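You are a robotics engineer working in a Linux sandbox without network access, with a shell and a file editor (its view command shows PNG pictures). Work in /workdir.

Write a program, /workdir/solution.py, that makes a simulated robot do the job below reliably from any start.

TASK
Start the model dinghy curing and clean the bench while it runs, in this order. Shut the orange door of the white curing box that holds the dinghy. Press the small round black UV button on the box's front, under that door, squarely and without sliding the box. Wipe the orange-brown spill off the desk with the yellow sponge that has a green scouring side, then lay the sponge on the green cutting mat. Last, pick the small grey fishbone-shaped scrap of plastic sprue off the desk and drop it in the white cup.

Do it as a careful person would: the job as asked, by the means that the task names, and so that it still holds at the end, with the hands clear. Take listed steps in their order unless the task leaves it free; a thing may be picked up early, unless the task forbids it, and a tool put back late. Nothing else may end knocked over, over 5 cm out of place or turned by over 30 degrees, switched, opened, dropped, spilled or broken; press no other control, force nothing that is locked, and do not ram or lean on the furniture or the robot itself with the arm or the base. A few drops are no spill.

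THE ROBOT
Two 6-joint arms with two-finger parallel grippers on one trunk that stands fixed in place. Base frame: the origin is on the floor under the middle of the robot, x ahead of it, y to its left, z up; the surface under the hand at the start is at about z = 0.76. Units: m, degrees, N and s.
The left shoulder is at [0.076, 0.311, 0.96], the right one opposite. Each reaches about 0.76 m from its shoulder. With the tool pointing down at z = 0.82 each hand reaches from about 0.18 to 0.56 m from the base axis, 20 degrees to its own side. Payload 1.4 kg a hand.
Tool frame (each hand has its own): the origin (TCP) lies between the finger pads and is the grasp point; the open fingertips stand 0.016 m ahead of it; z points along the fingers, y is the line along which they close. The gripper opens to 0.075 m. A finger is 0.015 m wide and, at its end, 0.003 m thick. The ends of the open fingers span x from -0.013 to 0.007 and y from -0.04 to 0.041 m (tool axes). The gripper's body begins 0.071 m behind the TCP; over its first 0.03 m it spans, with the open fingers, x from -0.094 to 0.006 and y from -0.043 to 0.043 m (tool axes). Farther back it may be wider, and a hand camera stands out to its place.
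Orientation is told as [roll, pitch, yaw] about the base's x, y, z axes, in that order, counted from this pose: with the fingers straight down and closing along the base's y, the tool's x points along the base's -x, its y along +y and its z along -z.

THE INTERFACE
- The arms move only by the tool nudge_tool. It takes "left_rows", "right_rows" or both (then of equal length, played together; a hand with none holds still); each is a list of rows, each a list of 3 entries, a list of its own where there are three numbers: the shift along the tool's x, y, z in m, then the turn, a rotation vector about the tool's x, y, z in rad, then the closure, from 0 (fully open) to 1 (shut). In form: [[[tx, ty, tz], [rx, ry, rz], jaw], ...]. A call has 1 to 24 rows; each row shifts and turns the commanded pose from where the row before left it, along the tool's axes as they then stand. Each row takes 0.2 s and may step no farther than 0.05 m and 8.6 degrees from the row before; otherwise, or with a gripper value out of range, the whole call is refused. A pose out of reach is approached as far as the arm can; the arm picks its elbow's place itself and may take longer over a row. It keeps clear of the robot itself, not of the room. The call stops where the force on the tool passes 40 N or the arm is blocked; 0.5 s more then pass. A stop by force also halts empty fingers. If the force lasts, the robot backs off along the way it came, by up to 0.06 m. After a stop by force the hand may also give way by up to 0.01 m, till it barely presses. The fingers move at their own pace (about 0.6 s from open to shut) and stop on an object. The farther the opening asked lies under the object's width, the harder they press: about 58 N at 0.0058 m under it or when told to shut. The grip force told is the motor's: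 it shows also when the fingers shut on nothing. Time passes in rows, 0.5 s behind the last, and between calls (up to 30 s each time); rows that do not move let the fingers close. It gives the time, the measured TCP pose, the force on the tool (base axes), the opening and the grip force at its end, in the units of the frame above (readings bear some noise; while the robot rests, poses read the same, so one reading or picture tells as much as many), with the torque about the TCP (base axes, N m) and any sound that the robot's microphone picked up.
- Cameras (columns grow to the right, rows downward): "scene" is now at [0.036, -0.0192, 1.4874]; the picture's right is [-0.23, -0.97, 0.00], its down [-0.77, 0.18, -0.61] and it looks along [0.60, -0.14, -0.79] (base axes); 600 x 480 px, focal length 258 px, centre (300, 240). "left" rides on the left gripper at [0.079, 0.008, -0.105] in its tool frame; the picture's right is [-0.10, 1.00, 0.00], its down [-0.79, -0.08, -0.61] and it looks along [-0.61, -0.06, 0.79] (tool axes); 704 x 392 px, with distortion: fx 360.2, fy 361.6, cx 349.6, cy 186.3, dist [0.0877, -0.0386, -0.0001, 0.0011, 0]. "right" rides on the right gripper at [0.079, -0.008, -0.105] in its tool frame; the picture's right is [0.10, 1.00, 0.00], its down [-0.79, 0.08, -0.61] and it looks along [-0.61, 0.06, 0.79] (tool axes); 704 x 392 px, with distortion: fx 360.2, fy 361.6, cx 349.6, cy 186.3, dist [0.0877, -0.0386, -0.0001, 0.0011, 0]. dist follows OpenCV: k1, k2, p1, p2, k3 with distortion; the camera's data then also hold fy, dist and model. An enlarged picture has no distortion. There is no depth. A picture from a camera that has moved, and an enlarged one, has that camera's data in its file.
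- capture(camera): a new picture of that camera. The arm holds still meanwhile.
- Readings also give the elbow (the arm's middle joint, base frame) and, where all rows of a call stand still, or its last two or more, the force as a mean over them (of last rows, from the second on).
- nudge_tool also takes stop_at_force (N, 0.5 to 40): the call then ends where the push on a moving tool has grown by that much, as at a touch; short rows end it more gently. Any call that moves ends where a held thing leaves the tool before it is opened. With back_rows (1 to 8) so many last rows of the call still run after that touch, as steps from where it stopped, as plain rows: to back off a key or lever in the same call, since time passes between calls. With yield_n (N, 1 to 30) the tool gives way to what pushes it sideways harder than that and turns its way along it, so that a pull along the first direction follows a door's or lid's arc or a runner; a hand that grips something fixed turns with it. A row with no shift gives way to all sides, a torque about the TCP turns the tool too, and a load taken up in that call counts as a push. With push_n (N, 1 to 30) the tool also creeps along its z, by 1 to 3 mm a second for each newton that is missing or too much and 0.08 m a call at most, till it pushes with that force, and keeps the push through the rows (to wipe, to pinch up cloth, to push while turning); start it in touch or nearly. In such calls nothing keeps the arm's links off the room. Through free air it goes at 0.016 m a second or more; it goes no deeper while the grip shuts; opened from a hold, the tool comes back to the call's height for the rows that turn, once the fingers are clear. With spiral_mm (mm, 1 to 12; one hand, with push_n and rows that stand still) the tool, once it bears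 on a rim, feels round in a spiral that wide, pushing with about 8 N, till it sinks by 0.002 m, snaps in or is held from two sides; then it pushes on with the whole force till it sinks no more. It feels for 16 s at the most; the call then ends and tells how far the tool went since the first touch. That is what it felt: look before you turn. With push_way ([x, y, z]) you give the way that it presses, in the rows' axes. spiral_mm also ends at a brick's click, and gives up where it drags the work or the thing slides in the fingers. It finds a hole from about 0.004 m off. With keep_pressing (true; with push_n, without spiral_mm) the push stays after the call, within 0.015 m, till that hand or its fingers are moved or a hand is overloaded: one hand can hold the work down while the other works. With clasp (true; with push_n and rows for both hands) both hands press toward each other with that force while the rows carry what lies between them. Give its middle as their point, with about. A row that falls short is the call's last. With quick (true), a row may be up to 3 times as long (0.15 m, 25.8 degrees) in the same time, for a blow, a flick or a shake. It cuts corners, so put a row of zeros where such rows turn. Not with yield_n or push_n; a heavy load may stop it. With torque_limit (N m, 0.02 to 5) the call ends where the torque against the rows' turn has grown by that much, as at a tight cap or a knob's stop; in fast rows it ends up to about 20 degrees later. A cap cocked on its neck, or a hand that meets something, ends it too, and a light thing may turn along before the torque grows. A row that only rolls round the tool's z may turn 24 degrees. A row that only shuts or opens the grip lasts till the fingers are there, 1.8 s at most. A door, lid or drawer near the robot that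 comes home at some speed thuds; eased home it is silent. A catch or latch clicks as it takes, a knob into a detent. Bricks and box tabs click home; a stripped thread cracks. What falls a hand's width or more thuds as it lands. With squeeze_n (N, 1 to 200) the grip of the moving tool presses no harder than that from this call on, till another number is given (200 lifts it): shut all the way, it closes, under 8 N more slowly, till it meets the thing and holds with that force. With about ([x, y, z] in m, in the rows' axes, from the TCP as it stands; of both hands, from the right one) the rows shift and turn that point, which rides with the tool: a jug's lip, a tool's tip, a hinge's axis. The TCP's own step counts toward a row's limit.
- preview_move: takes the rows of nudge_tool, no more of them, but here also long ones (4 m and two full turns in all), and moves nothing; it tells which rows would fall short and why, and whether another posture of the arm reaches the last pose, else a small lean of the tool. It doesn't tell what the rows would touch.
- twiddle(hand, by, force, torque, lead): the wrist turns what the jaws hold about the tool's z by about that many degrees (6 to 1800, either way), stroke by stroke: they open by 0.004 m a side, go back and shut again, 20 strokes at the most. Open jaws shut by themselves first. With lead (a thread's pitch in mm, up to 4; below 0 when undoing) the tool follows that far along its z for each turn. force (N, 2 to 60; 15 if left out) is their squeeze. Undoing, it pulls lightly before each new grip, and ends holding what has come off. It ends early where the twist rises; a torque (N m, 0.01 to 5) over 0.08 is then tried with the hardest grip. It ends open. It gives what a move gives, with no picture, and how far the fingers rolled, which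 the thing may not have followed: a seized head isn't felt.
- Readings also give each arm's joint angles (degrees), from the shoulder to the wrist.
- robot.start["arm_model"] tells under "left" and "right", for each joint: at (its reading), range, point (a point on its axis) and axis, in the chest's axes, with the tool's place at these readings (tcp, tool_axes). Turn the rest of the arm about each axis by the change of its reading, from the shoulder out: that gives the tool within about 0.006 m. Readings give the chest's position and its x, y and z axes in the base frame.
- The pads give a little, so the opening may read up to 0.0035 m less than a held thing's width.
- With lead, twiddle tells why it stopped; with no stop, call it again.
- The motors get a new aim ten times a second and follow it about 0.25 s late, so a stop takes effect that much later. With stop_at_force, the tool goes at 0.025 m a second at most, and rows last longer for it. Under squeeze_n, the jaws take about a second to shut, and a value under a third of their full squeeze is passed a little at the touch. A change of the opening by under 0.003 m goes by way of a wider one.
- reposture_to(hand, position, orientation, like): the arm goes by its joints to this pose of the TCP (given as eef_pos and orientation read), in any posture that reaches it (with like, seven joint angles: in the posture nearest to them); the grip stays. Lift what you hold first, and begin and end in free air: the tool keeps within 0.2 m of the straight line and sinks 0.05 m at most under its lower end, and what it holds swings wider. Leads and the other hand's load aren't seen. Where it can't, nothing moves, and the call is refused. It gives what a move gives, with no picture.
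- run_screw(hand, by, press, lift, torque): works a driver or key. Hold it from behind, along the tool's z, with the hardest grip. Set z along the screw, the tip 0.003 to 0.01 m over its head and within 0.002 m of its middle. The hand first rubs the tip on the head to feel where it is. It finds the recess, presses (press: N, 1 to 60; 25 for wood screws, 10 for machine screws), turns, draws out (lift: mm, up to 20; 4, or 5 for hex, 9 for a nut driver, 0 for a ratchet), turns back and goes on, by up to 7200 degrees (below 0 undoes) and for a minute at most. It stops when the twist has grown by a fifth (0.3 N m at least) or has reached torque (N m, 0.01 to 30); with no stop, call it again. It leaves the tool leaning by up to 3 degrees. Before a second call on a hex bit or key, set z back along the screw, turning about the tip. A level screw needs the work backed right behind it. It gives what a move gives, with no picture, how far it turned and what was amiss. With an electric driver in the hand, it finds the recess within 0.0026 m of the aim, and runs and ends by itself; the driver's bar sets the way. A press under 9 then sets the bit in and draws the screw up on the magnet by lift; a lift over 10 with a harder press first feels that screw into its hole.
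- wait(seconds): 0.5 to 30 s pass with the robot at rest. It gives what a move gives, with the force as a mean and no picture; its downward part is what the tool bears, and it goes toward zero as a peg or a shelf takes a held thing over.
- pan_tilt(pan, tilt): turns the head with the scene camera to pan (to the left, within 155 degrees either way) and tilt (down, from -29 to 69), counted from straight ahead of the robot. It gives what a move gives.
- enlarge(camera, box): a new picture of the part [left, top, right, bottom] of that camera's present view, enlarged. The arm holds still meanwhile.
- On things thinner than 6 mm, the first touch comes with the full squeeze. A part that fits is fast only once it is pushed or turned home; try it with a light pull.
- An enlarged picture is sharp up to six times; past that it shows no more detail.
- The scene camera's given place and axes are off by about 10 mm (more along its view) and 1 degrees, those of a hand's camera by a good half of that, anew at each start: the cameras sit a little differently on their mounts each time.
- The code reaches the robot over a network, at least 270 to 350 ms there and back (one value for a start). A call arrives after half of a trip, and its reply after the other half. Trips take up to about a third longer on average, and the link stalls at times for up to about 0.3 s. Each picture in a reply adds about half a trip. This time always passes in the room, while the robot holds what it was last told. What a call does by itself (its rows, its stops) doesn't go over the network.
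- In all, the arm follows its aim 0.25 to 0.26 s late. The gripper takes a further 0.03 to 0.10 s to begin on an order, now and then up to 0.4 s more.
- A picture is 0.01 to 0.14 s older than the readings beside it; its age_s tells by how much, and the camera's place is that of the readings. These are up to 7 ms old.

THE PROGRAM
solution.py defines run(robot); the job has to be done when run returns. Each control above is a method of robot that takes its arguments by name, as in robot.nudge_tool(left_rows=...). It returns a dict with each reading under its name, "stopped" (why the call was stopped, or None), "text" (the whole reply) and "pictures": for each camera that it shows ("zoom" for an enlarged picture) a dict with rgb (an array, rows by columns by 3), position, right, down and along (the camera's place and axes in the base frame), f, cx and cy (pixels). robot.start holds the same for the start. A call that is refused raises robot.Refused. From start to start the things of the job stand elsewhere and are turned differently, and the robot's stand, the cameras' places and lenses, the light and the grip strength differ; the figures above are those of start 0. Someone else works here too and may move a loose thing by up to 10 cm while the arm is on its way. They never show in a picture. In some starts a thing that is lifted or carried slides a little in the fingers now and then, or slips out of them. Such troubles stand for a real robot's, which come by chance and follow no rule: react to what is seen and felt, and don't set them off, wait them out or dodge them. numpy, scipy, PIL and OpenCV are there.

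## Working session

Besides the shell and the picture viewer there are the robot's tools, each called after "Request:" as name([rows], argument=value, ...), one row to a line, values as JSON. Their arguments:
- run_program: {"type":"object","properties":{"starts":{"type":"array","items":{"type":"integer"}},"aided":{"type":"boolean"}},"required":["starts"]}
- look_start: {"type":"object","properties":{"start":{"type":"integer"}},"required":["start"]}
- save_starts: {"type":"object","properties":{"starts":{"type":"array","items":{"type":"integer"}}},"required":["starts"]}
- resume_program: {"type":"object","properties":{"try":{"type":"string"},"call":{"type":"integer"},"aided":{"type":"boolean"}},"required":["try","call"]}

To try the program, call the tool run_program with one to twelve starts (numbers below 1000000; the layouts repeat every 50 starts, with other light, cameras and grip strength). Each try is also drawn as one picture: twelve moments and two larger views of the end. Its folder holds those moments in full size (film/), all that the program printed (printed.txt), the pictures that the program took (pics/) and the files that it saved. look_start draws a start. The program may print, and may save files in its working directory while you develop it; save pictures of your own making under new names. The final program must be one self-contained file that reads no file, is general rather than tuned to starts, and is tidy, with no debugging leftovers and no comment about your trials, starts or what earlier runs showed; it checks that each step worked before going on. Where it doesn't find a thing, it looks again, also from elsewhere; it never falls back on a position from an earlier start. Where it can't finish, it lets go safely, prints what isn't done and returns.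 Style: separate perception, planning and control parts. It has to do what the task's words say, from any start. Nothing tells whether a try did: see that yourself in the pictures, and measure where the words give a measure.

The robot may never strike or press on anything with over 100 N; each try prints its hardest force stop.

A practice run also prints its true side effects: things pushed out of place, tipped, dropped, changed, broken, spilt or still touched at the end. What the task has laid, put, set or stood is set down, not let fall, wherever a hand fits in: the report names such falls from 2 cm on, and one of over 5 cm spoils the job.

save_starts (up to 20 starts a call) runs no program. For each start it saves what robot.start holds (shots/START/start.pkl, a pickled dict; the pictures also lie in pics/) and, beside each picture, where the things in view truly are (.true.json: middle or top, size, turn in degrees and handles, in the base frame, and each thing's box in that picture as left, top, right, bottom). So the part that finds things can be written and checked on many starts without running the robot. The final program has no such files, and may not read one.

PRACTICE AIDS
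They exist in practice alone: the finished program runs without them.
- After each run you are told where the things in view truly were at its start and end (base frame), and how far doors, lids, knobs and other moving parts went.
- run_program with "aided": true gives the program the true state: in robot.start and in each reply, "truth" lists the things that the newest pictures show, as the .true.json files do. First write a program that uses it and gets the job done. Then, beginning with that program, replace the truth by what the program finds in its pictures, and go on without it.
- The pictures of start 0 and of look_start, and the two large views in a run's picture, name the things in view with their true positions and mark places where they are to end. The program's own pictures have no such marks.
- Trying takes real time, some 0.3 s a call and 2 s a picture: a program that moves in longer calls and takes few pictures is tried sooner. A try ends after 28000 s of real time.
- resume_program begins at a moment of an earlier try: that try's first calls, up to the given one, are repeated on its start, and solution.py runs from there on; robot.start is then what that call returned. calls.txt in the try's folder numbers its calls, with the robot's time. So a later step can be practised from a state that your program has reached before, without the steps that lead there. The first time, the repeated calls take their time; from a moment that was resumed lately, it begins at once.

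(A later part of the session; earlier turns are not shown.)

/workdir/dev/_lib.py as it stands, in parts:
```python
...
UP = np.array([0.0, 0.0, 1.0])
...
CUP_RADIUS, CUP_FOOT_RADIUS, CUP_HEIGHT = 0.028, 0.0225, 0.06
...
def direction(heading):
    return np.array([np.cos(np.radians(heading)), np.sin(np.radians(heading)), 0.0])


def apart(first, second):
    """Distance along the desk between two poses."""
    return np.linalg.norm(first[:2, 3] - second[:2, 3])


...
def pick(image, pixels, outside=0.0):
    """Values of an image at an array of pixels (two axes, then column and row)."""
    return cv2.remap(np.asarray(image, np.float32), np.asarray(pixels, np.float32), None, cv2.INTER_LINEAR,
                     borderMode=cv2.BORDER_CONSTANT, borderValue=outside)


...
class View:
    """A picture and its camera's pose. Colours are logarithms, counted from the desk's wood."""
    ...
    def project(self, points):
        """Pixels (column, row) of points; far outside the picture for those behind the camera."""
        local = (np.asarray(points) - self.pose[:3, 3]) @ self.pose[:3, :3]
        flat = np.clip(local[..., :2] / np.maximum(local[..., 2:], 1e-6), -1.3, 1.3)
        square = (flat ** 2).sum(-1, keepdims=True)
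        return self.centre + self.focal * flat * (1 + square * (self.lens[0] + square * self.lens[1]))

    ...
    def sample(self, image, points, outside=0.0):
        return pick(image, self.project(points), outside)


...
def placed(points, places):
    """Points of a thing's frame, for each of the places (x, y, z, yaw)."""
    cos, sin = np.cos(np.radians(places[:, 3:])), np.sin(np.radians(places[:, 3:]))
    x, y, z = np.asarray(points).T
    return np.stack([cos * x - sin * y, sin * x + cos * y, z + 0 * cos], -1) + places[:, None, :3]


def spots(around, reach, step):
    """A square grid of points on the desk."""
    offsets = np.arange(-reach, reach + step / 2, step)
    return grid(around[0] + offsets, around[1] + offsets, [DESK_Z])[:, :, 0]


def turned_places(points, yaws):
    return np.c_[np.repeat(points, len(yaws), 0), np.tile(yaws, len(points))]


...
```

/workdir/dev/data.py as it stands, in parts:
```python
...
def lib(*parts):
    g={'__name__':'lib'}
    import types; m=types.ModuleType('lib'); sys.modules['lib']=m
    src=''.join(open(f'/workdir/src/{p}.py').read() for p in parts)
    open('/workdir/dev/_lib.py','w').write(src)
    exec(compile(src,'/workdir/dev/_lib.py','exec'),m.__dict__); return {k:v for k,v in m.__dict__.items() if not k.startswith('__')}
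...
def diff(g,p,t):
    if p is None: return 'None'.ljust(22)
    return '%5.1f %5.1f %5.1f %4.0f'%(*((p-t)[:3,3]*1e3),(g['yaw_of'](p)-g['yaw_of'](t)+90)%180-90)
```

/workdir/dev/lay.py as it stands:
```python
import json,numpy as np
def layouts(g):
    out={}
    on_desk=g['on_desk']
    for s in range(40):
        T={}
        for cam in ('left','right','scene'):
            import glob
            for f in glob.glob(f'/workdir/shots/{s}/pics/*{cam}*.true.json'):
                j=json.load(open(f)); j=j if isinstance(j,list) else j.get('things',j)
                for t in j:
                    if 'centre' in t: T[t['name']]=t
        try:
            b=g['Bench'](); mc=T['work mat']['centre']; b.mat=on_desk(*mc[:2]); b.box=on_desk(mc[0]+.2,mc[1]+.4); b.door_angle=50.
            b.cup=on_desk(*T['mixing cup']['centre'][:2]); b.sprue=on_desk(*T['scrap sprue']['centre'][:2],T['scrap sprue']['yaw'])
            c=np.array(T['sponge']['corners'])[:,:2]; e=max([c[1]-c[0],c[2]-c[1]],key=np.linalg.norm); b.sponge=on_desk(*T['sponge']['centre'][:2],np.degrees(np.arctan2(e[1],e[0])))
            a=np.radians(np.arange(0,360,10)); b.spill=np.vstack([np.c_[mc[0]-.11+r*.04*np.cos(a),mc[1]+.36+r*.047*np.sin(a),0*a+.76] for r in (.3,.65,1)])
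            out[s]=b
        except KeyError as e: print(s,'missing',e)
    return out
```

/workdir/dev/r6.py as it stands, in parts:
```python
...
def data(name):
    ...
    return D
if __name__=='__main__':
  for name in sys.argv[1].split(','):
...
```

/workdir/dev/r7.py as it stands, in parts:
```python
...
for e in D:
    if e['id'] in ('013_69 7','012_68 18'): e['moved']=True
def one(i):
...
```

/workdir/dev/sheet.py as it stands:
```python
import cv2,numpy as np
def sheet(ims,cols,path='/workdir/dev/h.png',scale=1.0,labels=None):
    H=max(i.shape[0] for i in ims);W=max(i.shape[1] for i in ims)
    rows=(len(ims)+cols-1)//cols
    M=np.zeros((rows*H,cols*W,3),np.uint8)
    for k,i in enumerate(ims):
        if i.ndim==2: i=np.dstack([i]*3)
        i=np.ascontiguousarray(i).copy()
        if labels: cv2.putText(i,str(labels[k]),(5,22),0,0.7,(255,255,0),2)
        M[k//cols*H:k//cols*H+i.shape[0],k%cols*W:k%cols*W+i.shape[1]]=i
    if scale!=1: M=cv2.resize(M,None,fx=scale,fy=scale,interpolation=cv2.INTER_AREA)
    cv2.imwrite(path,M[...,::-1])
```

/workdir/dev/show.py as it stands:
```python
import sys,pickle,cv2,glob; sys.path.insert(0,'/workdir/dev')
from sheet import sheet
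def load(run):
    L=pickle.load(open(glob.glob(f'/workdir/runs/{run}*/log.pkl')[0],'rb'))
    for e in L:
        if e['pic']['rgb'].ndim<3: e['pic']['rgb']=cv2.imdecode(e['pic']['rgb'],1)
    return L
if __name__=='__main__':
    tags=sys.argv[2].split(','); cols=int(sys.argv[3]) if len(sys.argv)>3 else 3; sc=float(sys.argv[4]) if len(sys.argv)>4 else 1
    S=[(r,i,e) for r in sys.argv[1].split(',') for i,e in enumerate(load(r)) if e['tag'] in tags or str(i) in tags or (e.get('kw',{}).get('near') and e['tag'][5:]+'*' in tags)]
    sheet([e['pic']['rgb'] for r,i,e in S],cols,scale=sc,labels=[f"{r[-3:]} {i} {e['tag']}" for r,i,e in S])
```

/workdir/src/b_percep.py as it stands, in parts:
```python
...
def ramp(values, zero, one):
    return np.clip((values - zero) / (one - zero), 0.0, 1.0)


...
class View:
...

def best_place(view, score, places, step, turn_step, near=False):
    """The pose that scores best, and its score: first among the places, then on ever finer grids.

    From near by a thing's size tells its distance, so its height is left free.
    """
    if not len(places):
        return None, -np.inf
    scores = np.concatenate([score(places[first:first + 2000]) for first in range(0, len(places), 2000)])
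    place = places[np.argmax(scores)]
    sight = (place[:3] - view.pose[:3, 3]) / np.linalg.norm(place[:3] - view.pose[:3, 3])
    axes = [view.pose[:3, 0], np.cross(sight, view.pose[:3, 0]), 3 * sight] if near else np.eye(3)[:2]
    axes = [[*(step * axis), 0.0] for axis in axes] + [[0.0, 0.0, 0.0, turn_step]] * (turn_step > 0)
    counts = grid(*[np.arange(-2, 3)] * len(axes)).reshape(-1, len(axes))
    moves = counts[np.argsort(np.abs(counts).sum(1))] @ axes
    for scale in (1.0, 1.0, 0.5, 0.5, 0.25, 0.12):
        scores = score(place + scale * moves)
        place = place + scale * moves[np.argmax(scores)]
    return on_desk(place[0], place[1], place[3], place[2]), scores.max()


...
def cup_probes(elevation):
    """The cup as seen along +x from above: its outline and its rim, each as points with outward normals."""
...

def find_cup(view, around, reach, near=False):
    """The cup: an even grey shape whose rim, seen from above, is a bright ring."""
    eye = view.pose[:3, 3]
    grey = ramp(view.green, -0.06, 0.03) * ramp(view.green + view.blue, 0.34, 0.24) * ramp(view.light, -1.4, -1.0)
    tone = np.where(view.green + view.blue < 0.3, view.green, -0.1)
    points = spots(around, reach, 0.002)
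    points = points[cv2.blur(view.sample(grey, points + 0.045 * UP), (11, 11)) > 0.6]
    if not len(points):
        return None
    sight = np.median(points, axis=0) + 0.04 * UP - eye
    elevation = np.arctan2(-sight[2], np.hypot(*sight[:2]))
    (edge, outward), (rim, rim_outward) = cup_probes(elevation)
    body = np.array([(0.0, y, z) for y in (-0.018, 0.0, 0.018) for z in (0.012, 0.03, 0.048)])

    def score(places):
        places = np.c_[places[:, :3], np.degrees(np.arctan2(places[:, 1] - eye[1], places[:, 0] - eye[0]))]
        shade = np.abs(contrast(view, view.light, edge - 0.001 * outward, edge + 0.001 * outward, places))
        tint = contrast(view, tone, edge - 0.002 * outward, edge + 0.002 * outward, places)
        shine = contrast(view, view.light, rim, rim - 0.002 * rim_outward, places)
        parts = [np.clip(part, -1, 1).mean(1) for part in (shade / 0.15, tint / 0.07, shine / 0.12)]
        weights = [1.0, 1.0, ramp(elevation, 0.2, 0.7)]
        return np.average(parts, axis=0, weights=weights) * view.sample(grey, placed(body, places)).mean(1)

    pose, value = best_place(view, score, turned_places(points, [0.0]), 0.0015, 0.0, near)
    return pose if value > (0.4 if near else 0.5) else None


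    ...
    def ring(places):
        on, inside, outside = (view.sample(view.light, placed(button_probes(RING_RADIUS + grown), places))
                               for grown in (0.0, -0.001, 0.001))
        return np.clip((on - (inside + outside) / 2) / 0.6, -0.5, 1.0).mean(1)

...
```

View /workdir/dev/h.png

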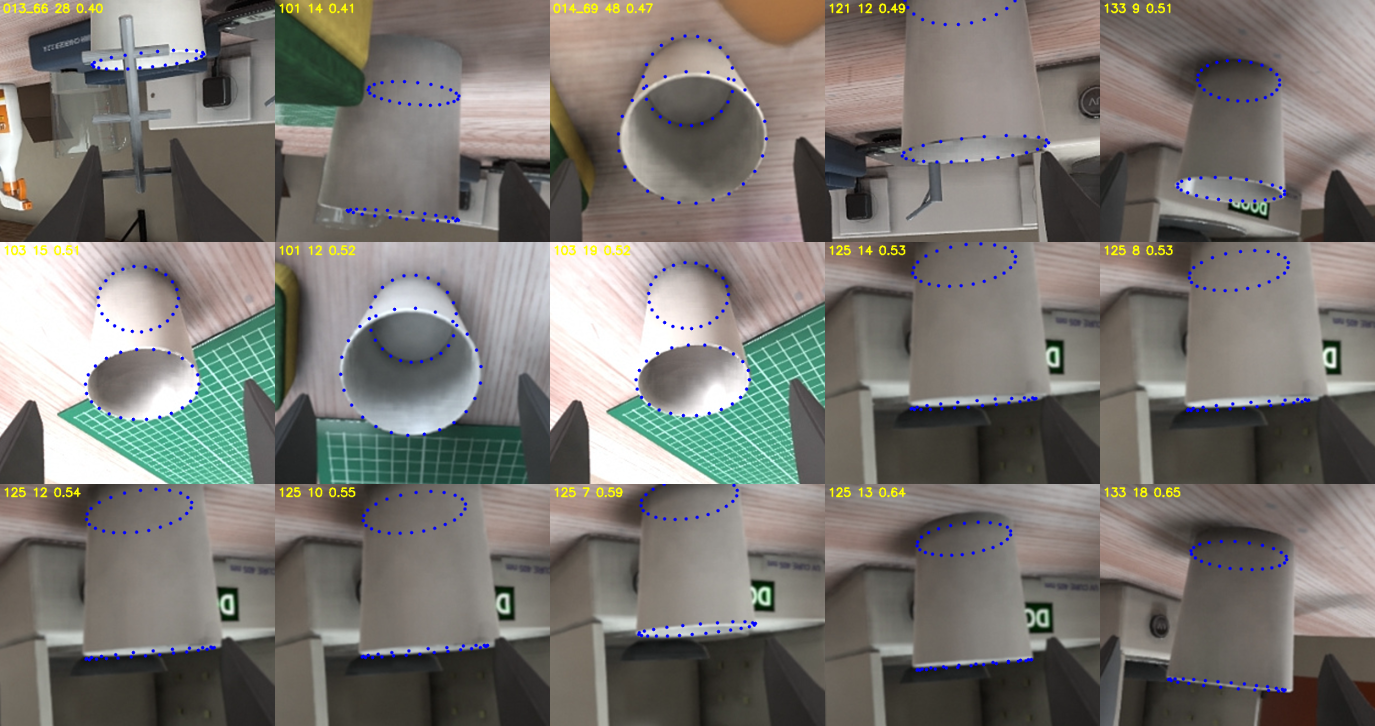

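```bash
cd /workdir; cat > dev/r8.py <<'P'
import sys,time; sys.path.insert(0,'/workdir/dev')
from r6 import *
from multiprocessing import Pool
import cv2; cv2.setNumThreads(1)
def edge_field(view,EPS,S0,SIG):
    slopes = [weight * (cv2.Sobel(image, -1, 1, 0) + 1j * cv2.Sobel(image, -1, 0, 1)) / 8
              for image, weight in ((view.light, 1.0), (view.green, 1.5))]
    squares = sum(s ** 2 for s in slopes); energy = sum(np.abs(s) ** 2 for s in slopes)
    f=np.dstack([squares.real, squares.imag, energy]).astype(np.float32)
    f=cv2.GaussianBlur(f,(0,0),S0)
    return cv2.GaussianBlur(f/(f[...,2:]+EPS**2),(0,0),SIG)
def lines():
    def arc(radius,height,first,last): return [radius*direction(a)+height*UP for a in np.linspace(first,last,9)]
    def wall(side): return [(0,side*(CUP_FOOT_RADIUS+p*(CUP_RADIUS-CUP_FOOT_RADIUS)),p*CUP_HEIGHT) for p in np.linspace(0.05,0.95,9)]
    return np.array([wall(1),wall(-1),arc(CUP_RADIUS,CUP_HEIGHT,-80,80),arc(CUP_RADIUS,CUP_HEIGHT,100,260),arc(CUP_FOOT_RADIUS,0,110,250)])
def near_cup(view, around, reach, field, c):
    eye = view.pose[:3, 3]
    P=lines(); P[:2,:,0]=-0.004*c['back']; P[:2,:,1]*=1-0.012*c['back']
    wall = np.array([0.025*direction(a) + z*UP for a in (155, 180, 205) for z in (0.012, 0.025, 0.038)])
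    def parts(places):
        places = np.c_[places[:, :3], np.degrees(np.arctan2(places[:, 1] - eye[1], places[:, 0] - eye[0]))]
        px=view.project(placed(P.reshape(-1,3),places)).reshape(len(places),5,9,2)
        run=np.diff(px,axis=2)@[1,1j]; run=-(run/np.maximum(np.abs(run),1e-6))**2
        fl=pick(field,((px[:,:,1:]+px[:,:,:-1])/2).reshape(len(places),-1,2)).reshape(len(places),5,8,3)
        m=fl[...,0]*run.real+fl[...,1]*run.imag
        if c['sharp']: m=np.maximum(m-c['sharp']*(fl[...,2]-m),-0.3)
        seg=m.mean(2)
        rough=view.sample(field[...,2],placed(wall,places)).mean(1)
        return np.c_[seg,rough]
    def score(places):
        p=parts(places); return (1-c['min'])*(p[:,:5]@[.22,.22,.2,.22,.14])+c['min']*p[:,:4].min(1)-c['rough']*p[:,5]
    points = spots(around, reach, c['step']).reshape(-1,1,3)+np.arange(-0.012,0.0181,c['step'])[:,None]*UP
    pose, value = f(view, score, turned_places(points.reshape(-1,3), [0.0]), 0.001, 0.0, True)
    return pose,value,np.ravel(parts(np.r_[pose[:3,3],0][None]))
D=data('cup')
for e in D:
    if e['id'] in ('013_69 7','012_68 18'): e['moved']=True
    e['v']=View(e['pic'],e['pose'])
D=[e for e in D if e['id'] not in ('013_66 28','101 14')]
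def one(a):
    i,c=a; e=D[i]; v=e['v']; F=edge_field(v,c['eps'],c['s0'],c['sig']); r=near_cup(v,e['around'],0.03,F,c)
    neg=[]
    for a in (45*(i%4),180+45*(i%4)):
        q=near_cup(v,e['around']+0.075*direction(a),0.03,F,c)
        if np.linalg.norm((q[0]-r[0])[:3,3])>0.025: neg.append(q)
    return r,max(neg,key=lambda q:q[1],default=(None,0))
def draw(items):
    ims=[];lab=[]
    for i,p,s in items:
        e=D[i]; v=e['v']; im=cv2.resize(v.rgb,None,fx=2,fy=2,interpolation=cv2.INTER_CUBIC)
        for rad,h in ((CUP_RADIUS,CUP_HEIGHT),(CUP_FOOT_RADIUS,0)):
            for a in range(0,360,15): cv2.circle(im,tuple(((v.project(p[:3,3]+rad*direction(a)+h*UP)+.5)*2).astype(int).tolist()),3,(0,0,255),-1)
        c=int(np.clip(v.project(p[:3,3])[0]*2,250,1158)); ims.append(im[:440,c-250:c+250]); lab.append('%s %.2f'%(e['id'],s))
    sheet(ims,5,scale=0.55,labels=lab)
if __name__=='__main__':
    base=dict(eps=.015,s0=1.,sig=1.,step=.003,sharp=0,min=0,rough=.3,back=1); base.update(eval('dict(%s)'%sys.argv[1]))
    pool=Pool(2)
    for ch in sys.argv[2:] or ['']:
        c=dict(base); c.update(eval('dict(%s)'%ch)); R=pool.map(one,[(i,c) for i in range(len(D))])
        ok=[i for i in np.argsort([r[0][1] for r in R]) if not D[i]['moved']]
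        d=np.array([(R[i][0][0][:3,3]-D[i]['around'])*1e3 for i in ok]); far=[i for i,x in zip(ok,d) if np.abs(x-[0,4,2]).max()>14]
        pos=np.array([R[i][0][1] for i in ok]); neg=np.sort([R[i][1][1] for i in ok]+[R[i][0][1] for i in range(len(D)) if D[i]['moved']])
        print(ch,'std',d.std(0).round(1),'far',len(far),'pos',np.percentile(pos,[0,2,5,50]).round(2),'neg',neg[[-20,-10,-5,-2,-1]].round(2),'overlap',(neg>np.percentile(pos,1)).sum(),flush=True)
    negs=sorted(ok,key=lambda i:-R[i][1][1])
    draw([(i,*R[i][0][:2]) for i in ok[:5]+far[:5]]+[(i,*R[i][1][:2]) for i in negs[:5]])
P
export OMP_NUM_THREADS=1 OPENBLAS_NUM_THREADS=1; python3 dev/r8.py '' '' back=0 sharp=1 sharp=3 min=.3 eps=.025 eps=.01 s0=.6,sig=.6,step=.002 rough=.15 rough=.5 sharp=2,min=.3
```

```text
 std [3.4 6.3 5. ] far 12 pos [0.52 0.56 0.58 0.66] neg [0.43 0.51 0.55 0.57 0.58] overlap 6
back=0 std [3.7 6.3 4.9] far 11 pos [0.51 0.55 0.57 0.65] neg [0.42 0.5  0.54 0.57 0.57] overlap 5
sharp=1 std [3.8 6.6 5. ] far 13 pos [0.38 0.4  0.43 0.54] neg [0.34 0.43 0.45 0.49 0.49] overlap 12
sharp=3 std [4.8 6.9 5.1] far 13 pos [0.2  0.22 0.24 0.38] neg [0.24 0.32 0.37 0.39 0.4 ] overlap 25
min=.3 std [3.4 6.3 5.1] far 11 pos [0.45 0.54 0.56 0.64] neg [0.32 0.38 0.42 0.49 0.5 ] overlap 0
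eps=.025 std [3.  5.8 5. ] far 10 pos [0.48 0.53 0.55 0.64] neg [0.41 0.5  0.54 0.55 0.56] overlap 8
eps=.01 std [3.9 6.7 5. ] far 15 pos [0.51 0.55 0.56 0.65] neg [0.44 0.5  0.55 0.56 0.57] overlap 5
s0=.6,sig=.6,step=.002 std [3.1 6.  5. ] far 12 pos [0.53 0.58 0.6  0.68] neg [0.44 0.52 0.55 0.59 0.6 ] overlap 4
rough=.15 std [3.2 6.3 5. ] far 11 pos [0.55 0.6  0.62 0.71] neg [0.47 0.53 0.58 0.6  0.61] overlap 4
rough=.5 std [3.6 6.4 5.1] far 12 pos [0.42 0.5  0.51 0.59] neg [0.41 0.47 0.51 0.53 0.53] overlap 6
sharp=2,min=.3 std [4.  6.6 5.1] far 12 pos [0.21 0.27 0.3  0.43] neg [0.19 0.23 0.27 0.35 0.37] overlap 5
```

```bash
cd /workdir; export OMP_NUM_THREADS=1 OPENBLAS_NUM_THREADS=1; python3 dev/r8.py 'min=.4,eps=.02,s0=.8,sig=.7,step=.002,rough=.15' back=0 min=.6 rough=0 rough=.3 eps=.03 ''
```

```text
back=0 std [2.7 5.4 5. ] far 8 pos [0.49 0.55 0.59 0.68] neg [0.31 0.35 0.4  0.47 0.51] overlap 0
min=.6 std [3.1 5.8 5.1] far 10 pos [0.45 0.55 0.57 0.69] neg [0.27 0.29 0.32 0.4  0.53] overlap 1
rough=0 std [3.  5.8 5.1] far 10 pos [0.51 0.57 0.62 0.73] neg [0.37 0.4  0.43 0.49 0.58] overlap 1
rough=.3 std [3.  5.9 5.1] far 10 pos [0.44 0.53 0.56 0.66] neg [0.29 0.33 0.37 0.42 0.45] overlap 0
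eps=.03 std [2.8 5.5 5.1] far 9 pos [0.42 0.5  0.52 0.63] neg [0.29 0.32 0.35 0.4  0.44] overlap 0
 std [3.  5.9 5.1] far 11 pos [0.5  0.55 0.59 0.69] neg [0.31 0.35 0.4  0.47 0.56] overlap 1
```

View /workdir/dev/h.png

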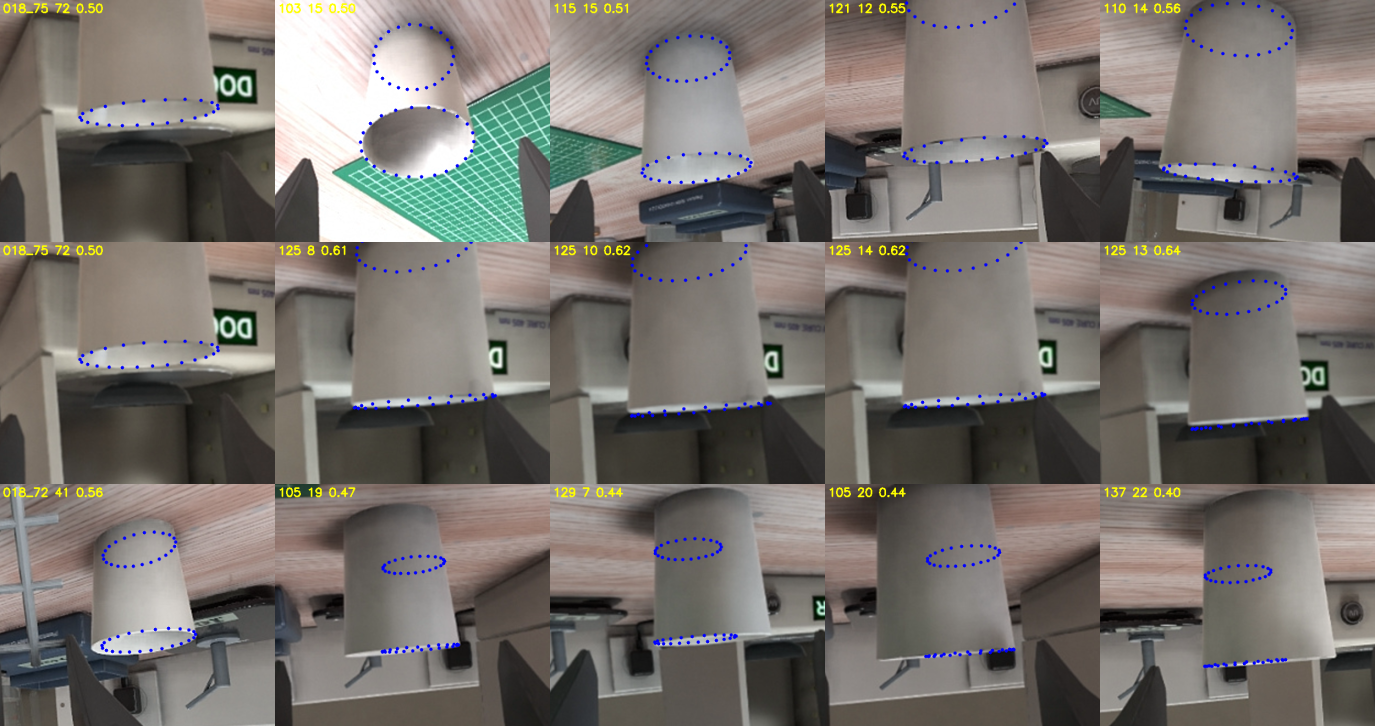

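```bash
cd /workdir; python3 - <<'P'
p='src/b_percep.py'; s=open(p).read()
s=s.replace('''def find_cup(view, around, reach, near=False):
    """The cup: an even grey shape whose rim, seen from above, is a bright ring."""''','''def find_cup(view, around, reach):
    """The cup from well above: an even grey shape whose rim is a bright ring."""''')
s=s.replace('''    elevation = np.arctan2(-sight[2], np.hypot(*sight[:2]))
    (edge, outward), (rim, rim_outward) = cup_probes(elevation)
''','''    (edge, outward), (rim, rim_outward) = cup_probes(np.arctan2(-sight[2], np.hypot(*sight[:2])))
''')
s=s.replace('''        places = np.c_[places[:, :3], np.degrees(np.arctan2(places[:, 1] - eye[1], places[:, 0] - eye[0]))]
        shade''','''        places = facing_away(places, eye)
        shade''')
s=s.replace('''        weights = [1.0, 1.0, ramp(elevation, 0.2, 0.7)]
        return np.average(parts, axis=0, weights=weights) * view.sample(grey, placed(body, places)).mean(1)

    pose, value = best_place(view, score, turned_places(points, [0.0]), 0.0015, 0.0, near)
    return pose if value > (0.4 if near else 0.5) else None
''','''        return np.mean(parts, axis=0) * view.sample(grey, placed(body, places)).mean(1)

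    pose, value = best_place(view, score, turned_places(points, [0.0]), 0.0015, 0.0)
    return pose if value > 0.5 else None


def edge_field(view):
    """For each pixel: cosine and sine of twice the direction of its edge's slope, and how distinct that edge is."""
    slopes = np.array([cv2.Sobel(image, -1, 1, 0) + 1j * cv2.Sobel(image, -1, 0, 1)
                       for image in (view.light, 1.5 * view.green)]) / 8
    squares, energy = (slopes ** 2).sum(0), (np.abs(slopes) ** 2).sum(0)
    edges = cv2.GaussianBlur(np.dstack([squares.real, squares.imag, energy]), (0, 0), 0.8)
    return cv2.GaussianBlur(edges / (edges[..., 2:] + 0.02 ** 2), (0, 0), 0.7)


def trace_cup(view, around, reach):
    """The cup from near by, before any background: edges must run along both sides, the rim and the foot."""
    def on_wall(angles, heights):
        return np.array([(CUP_FOOT_RADIUS + height * (CUP_RADIUS - CUP_FOOT_RADIUS)) * direction(angle)
                         + height * CUP_HEIGHT * UP for height in heights for angle in angles])

    sides = [on_wall([angle], np.linspace(0.05, 0.95, 9)) for angle in (90, -90)]
    arcs = [on_wall(middle + np.linspace(-half, half, 9), [height])
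            for middle, half, height in ((0, 80, 1.0), (180, 80, 1.0), (180, 70, 0.0))]
    lines, front = np.vstack(sides + arcs), on_wall((155, 180, 205), (0.2, 0.4, 0.6))
    edges = edge_field(view)

    def score(places):
        places = facing_away(places, view.pose[:3, 3])
        pixels = view.project(placed(lines, places)).reshape(len(places), 5, 9, 2)
        across = np.exp(2j * np.angle(np.diff(pixels, axis=2) @ [1j, -1]))
        seen = pick(edges, ((pixels[:, :, 1:] + pixels[:, :, :-1]) / 2).reshape(len(places), -1, 2))
        seen = seen.reshape(len(places), 5, 8, 3)
        support = (seen[..., 0] * across.real + seen[..., 1] * across.imag).mean(2)
        roughness = view.sample(edges[..., 2], placed(front, places)).mean(1)
        return support @ [0.13, 0.13, 0.12, 0.13, 0.09] + 0.4 * support[:, :4].min(1) - 0.2 * roughness

    points = spots(around, reach, 0.002).reshape(-1, 1, 3) + np.arange(-0.012, 0.019, 0.002)[:, None] * UP
    pose, value = best_place(view, score, turned_places(points.reshape(-1, 3), [0.0]), 0.001, 0.0, near=True)
    return pose if value > 0.42 else None
''')
s=s.replace('''def best_place(view''','''def facing_away(places, eye):
    """The places, each turned so that its x points away from the eye."""
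    return np.c_[places[:, :3], np.degrees(np.arctan2(places[:, 1] - eye[1], places[:, 0] - eye[0]))]


def best_place(view''')
open(p,'w').write(s)
P
cat > dev/r9.py <<'P'
import sys,time; sys.path.insert(0,'/workdir/dev')
from r6 import *
out=[]
for e in data('cup'):
    v=View(e['pic'],e['pose']); t0=time.time(); p=trace_cup(v,e['around'],0.035); q,s=res[-1]
    out.append((s,e['id'],e['moved'],((q[:3,3]-e['around'])*1e3).round(),time.time()-t0))
out.sort(key=lambda o:o[0])
for o in out[:14]: print('%.2f'%o[0],*o[1:4])
d=np.array([o[3] for o in out if o[0]>.42]); print(d.std(0),np.hypot(d[:,0],d[:,1]).max(),np.mean([o[4] for o in out]))
P
python3 dev/r9.py
```

```text
0.02 013_69 7 False [-38. -32.  -5.]
0.04 012_68 18 False [ 23. -15.  -1.]
0.15 103 7 True [-33. -25. -21.]
0.17 126 7 True [ 16. -32.   4.]
0.18 108 7 True [37.  8. -2.]
0.30 137 7 True [5. 9. 2.]
0.38 101 14 False [-3.  2. 10.]
0.41 013_66 28 False [-3.  9.  8.]
0.47 103 15 False [1. 4. 1.]
0.51 018_75 72 False [-15.   9.  -2.]
0.52 115 15 False [-0.  3.  1.]
0.53 103 19 False [1. 3. 1.]
0.53 121 12 False [-3. 16. -5.]
0.54 014_69 48 False [-2. -1.  1.]
[2.7167 5.371  4.9866] 22.20360331117452 0.1646263512922692
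```

```bash
cd /workdir; for s in 70 72 73 74; do echo "-- $s"; awk '/== shut_door/{n++} {a[NR]=$0} /== press_button/{if(!e)e=NR} END{for(i=1;i<e;i++)print a[i]}' runs/018_start$s/log.txt | grep -E "door_angle|fol l|\[[0-9]+ t" | tail -12 | cut -c1-150; done; python3 - <<'P'
import sys; sys.path.insert(0,'/workdir/dev')
from data import *
from lay import layouts
g=lib('a_head','b_percep','c_plan'); globals().update(g)
B=layouts(g)
for n in ('cup','sprue','sponge'):
    d=np.array([(getattr(b,n)-b.mat)[:2,3] for b in B.values()]); print(n,d.min(0),d.max(0),d.mean(0),d.std(0),np.corrcoef(d.T)[0,1].round(2))
for a,c in (('cup','sprue'),('cup','sponge'),('sprue','sponge')): print(a,c,np.sort([apart(getattr(b,a),getattr(b,c)) for b in B.values()])[:4])
for a in ('cup','sprue','sponge'): print(a,'spill',np.sort([np.linalg.norm(getattr(b,a)[:3,3]-b.spill.mean(0)) for b in B.values()])[:4])
P
```

```text
-- 70
   36 fol l t71.5 pos [ 202.5  503.5 1000.6] err [2.5 3.5 0.6] F [0.1, 0.2, 1.2] gap 0.0745 0.1
 #11 t72 door_angle 49.75 
   40 fol l t83.2 pos [500.8 229.9 928.6] err [1.1 2.9 4.7] F [0.6, 0.1, 2.1] gap 0.0 17.1
   42 fol l t87.8 pos [596.8 146.9 915.9] err [-1.3  2.3  3.5] F [-5.6, 2.9, -0.6] gap 0.0 17.3
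 #16 t88 door_angle 13.0 
   44 fol l t90.8 pos [618.7 141.3 915.6] err [-1.7  1.1  3.1] F [-3.4, 3.2, 1.5] gap 0.0 17.1
 #17 t91 door_angle 2.75 
   46 fol l t93.7 pos [624.  141.6 915.5] err [-2.5  1.9  3.1] F [-8.1, 2.3, -0.2] gap 0.0 17.7
 #18 t94 door_angle 0.25 
   49 fol l t97.8 pos [582.2 149.8 963.4] err [ 4.   1.6 -3.5] F [6.9, -1.8, -0.1] gap 0.0 17.3
   50 fol l t102.7 pos [202.9 501.  997.6] err [ 2.9  1.  -2.4] F [1.3, -0.9, -1.0] gap 0.0 17.2
 #19 t103 door_angle 0.25 
-- 72
   25 fol l t50.8 pos [555.9 162.6 914.1] err [-1.7  2.4  1.6] F [-3.3, 2.2, 1.3] gap 0.0 39.9
 #10 t51 door_angle 11.75 
   27 fol l t53.7 pos [575.5 157.2 914.1] err [-1.6  0.8  1.6] F [-6.0, 3.3, -1.8] gap 0.0 39.6
 #11 t54 door_angle 3.0 
  [29 t56.6]  ['heard: thud']
   29 fol l t56.6 pos [581.6 157.  913.1] err [-2.3  1.2  0.7] F [-6.6, 3.8, -0.4] gap 0.0 39.4
 #12 t57 door_angle 0.5 
   31 fol l t58.4 pos [582.  157.3 913. ] err [-3.   1.6  0.6] F [-5.1, 2.4, -0.2] gap 0.0 39.5
 #13 t58 door_angle 0.5 
   34 fol l t62.6 pos [540.5 164.4 964.9] err [ 4.   0.6 -2. ] F [7.0, -1.2, -0.5] gap 0.0 39.7
   35 fol l t66.5 pos [197.7 500.7 994.9] err [-2.3  0.7 -5.1] F [-0.1, 0.4, -2.3] gap 0.0 39.8
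 #14 t66 door_angle 0.25 
-- 73
   26 fol l t53.1 pos [599.7 195.9 914.8] err [-1.5  2.7  2.4] F [-7.9, 1.7, -0.2] gap 0.0001 45.7
 #10 t53 door_angle 11.75 
   28 fol l t56.0 pos [620.3 192.2 915. ] err [-0.3  3.   2.5] F [-9.1, 3.3, -0.2] gap 0.0001 45.9
 #11 t56 door_angle 2.75 
  [30 t58.9]  ['heard: thud']
   30 fol l t58.9 pos [624.4 191.2 914.6] err [-2.4  2.7  2.1] F [-8.7, 2.2, 0.6] gap 0.0001 46.2
 #12 t59 door_angle 1.0 
   32 fol l t61.0 pos [625.1 191.1 915. ] err [-4.   2.7  2.5] F [-7.7, 1.7, 1.1] gap 0.0001 45.9
 #13 t61 door_angle 0.75 
   35 fol l t65.2 pos [583.6 198.2 965.4] err [ 2.9  1.4 -1.4] F [6.5, -1.5, -0.3] gap 0.0001 46.1
   36 fol l t69.1 pos [201.1 500.5 995.9] err [ 1.1  0.5 -4.1] F [-0.6, -1.9, -3.1] gap 0.0001 46.4
 #14 t69 door_angle 0.25 
-- 74
   23 fol l t41.3 pos [551.3 284.1 930.8] err [1.  1.1 6.9] F [3.6, 1.1, 1.9] gap 0.0002 34.2
   25 fol l t45.7 pos [648.8 201.6 916.6] err [-1.3  0.4  4.2] F [-10.9, 2.5, -1.1] gap 0.0002 34.8
 #10 t46 door_angle 11.75 
   27 fol l t48.4 pos [669.1 199.  916.8] err [-0.5  1.6  4.4] F [-7.1, 1.5, -1.6] gap 0.0002 34.6
 #11 t48 door_angle 2.75 
   29 fol l t51.1 pos [674.4 198.  917.6] err [-1.4  1.2  5.1] F [-6.8, 1.9, -0.8] gap 0.0002 34.6
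 #12 t51 door_angle 0.5 
   31 fol l t52.8 pos [674.5 198.  917.6] err [-2.4  1.3  5.1] F [-8.3, 2.1, 0.0] gap 0.0002 34.5
 #13 t53 door_angle 0.5 
   34 fol l t56.7 pos [631.  205.4 963.5] err [ 2.5  0.6 -3.4] F [7.7, -1.5, 1.2] gap 0.0002 34.9
   35 fol l t61.3 pos [201.3 501.7 999.9] err [ 1.3  1.7 -0.1] F [4.0, 3.0, 1.2] gap 0.0002 33.9
 #14 t61 door_angle 0.5 
cup [-0.051  0.109] [0.188 0.341] [0.1043 0.2347] [0.065  0.0635] -0.52
sprue [-0.167  0.359] [0.074 0.499] [-0.0357  0.4584] [0.0744 0.0331] -0.29
sponge [-0.164  0.19 ] [0.032 0.269] [-0.0864  0.2234] [0.0541 0.0189] 0.32
cup sprue [0.1284 0.1632 0.1681 0.1695]
cup sponge [0.0985 0.1051 0.106  0.1215]
sprue sponge [0.1673 0.1694 0.1848 0.1904]
cup spill [0.1266 0.1276 0.1338 0.135 ]
sprue spill [0.094  0.0975 0.0988 0.104 ]
sponge spill [0.1021 0.1028 0.1104 0.1217]
```

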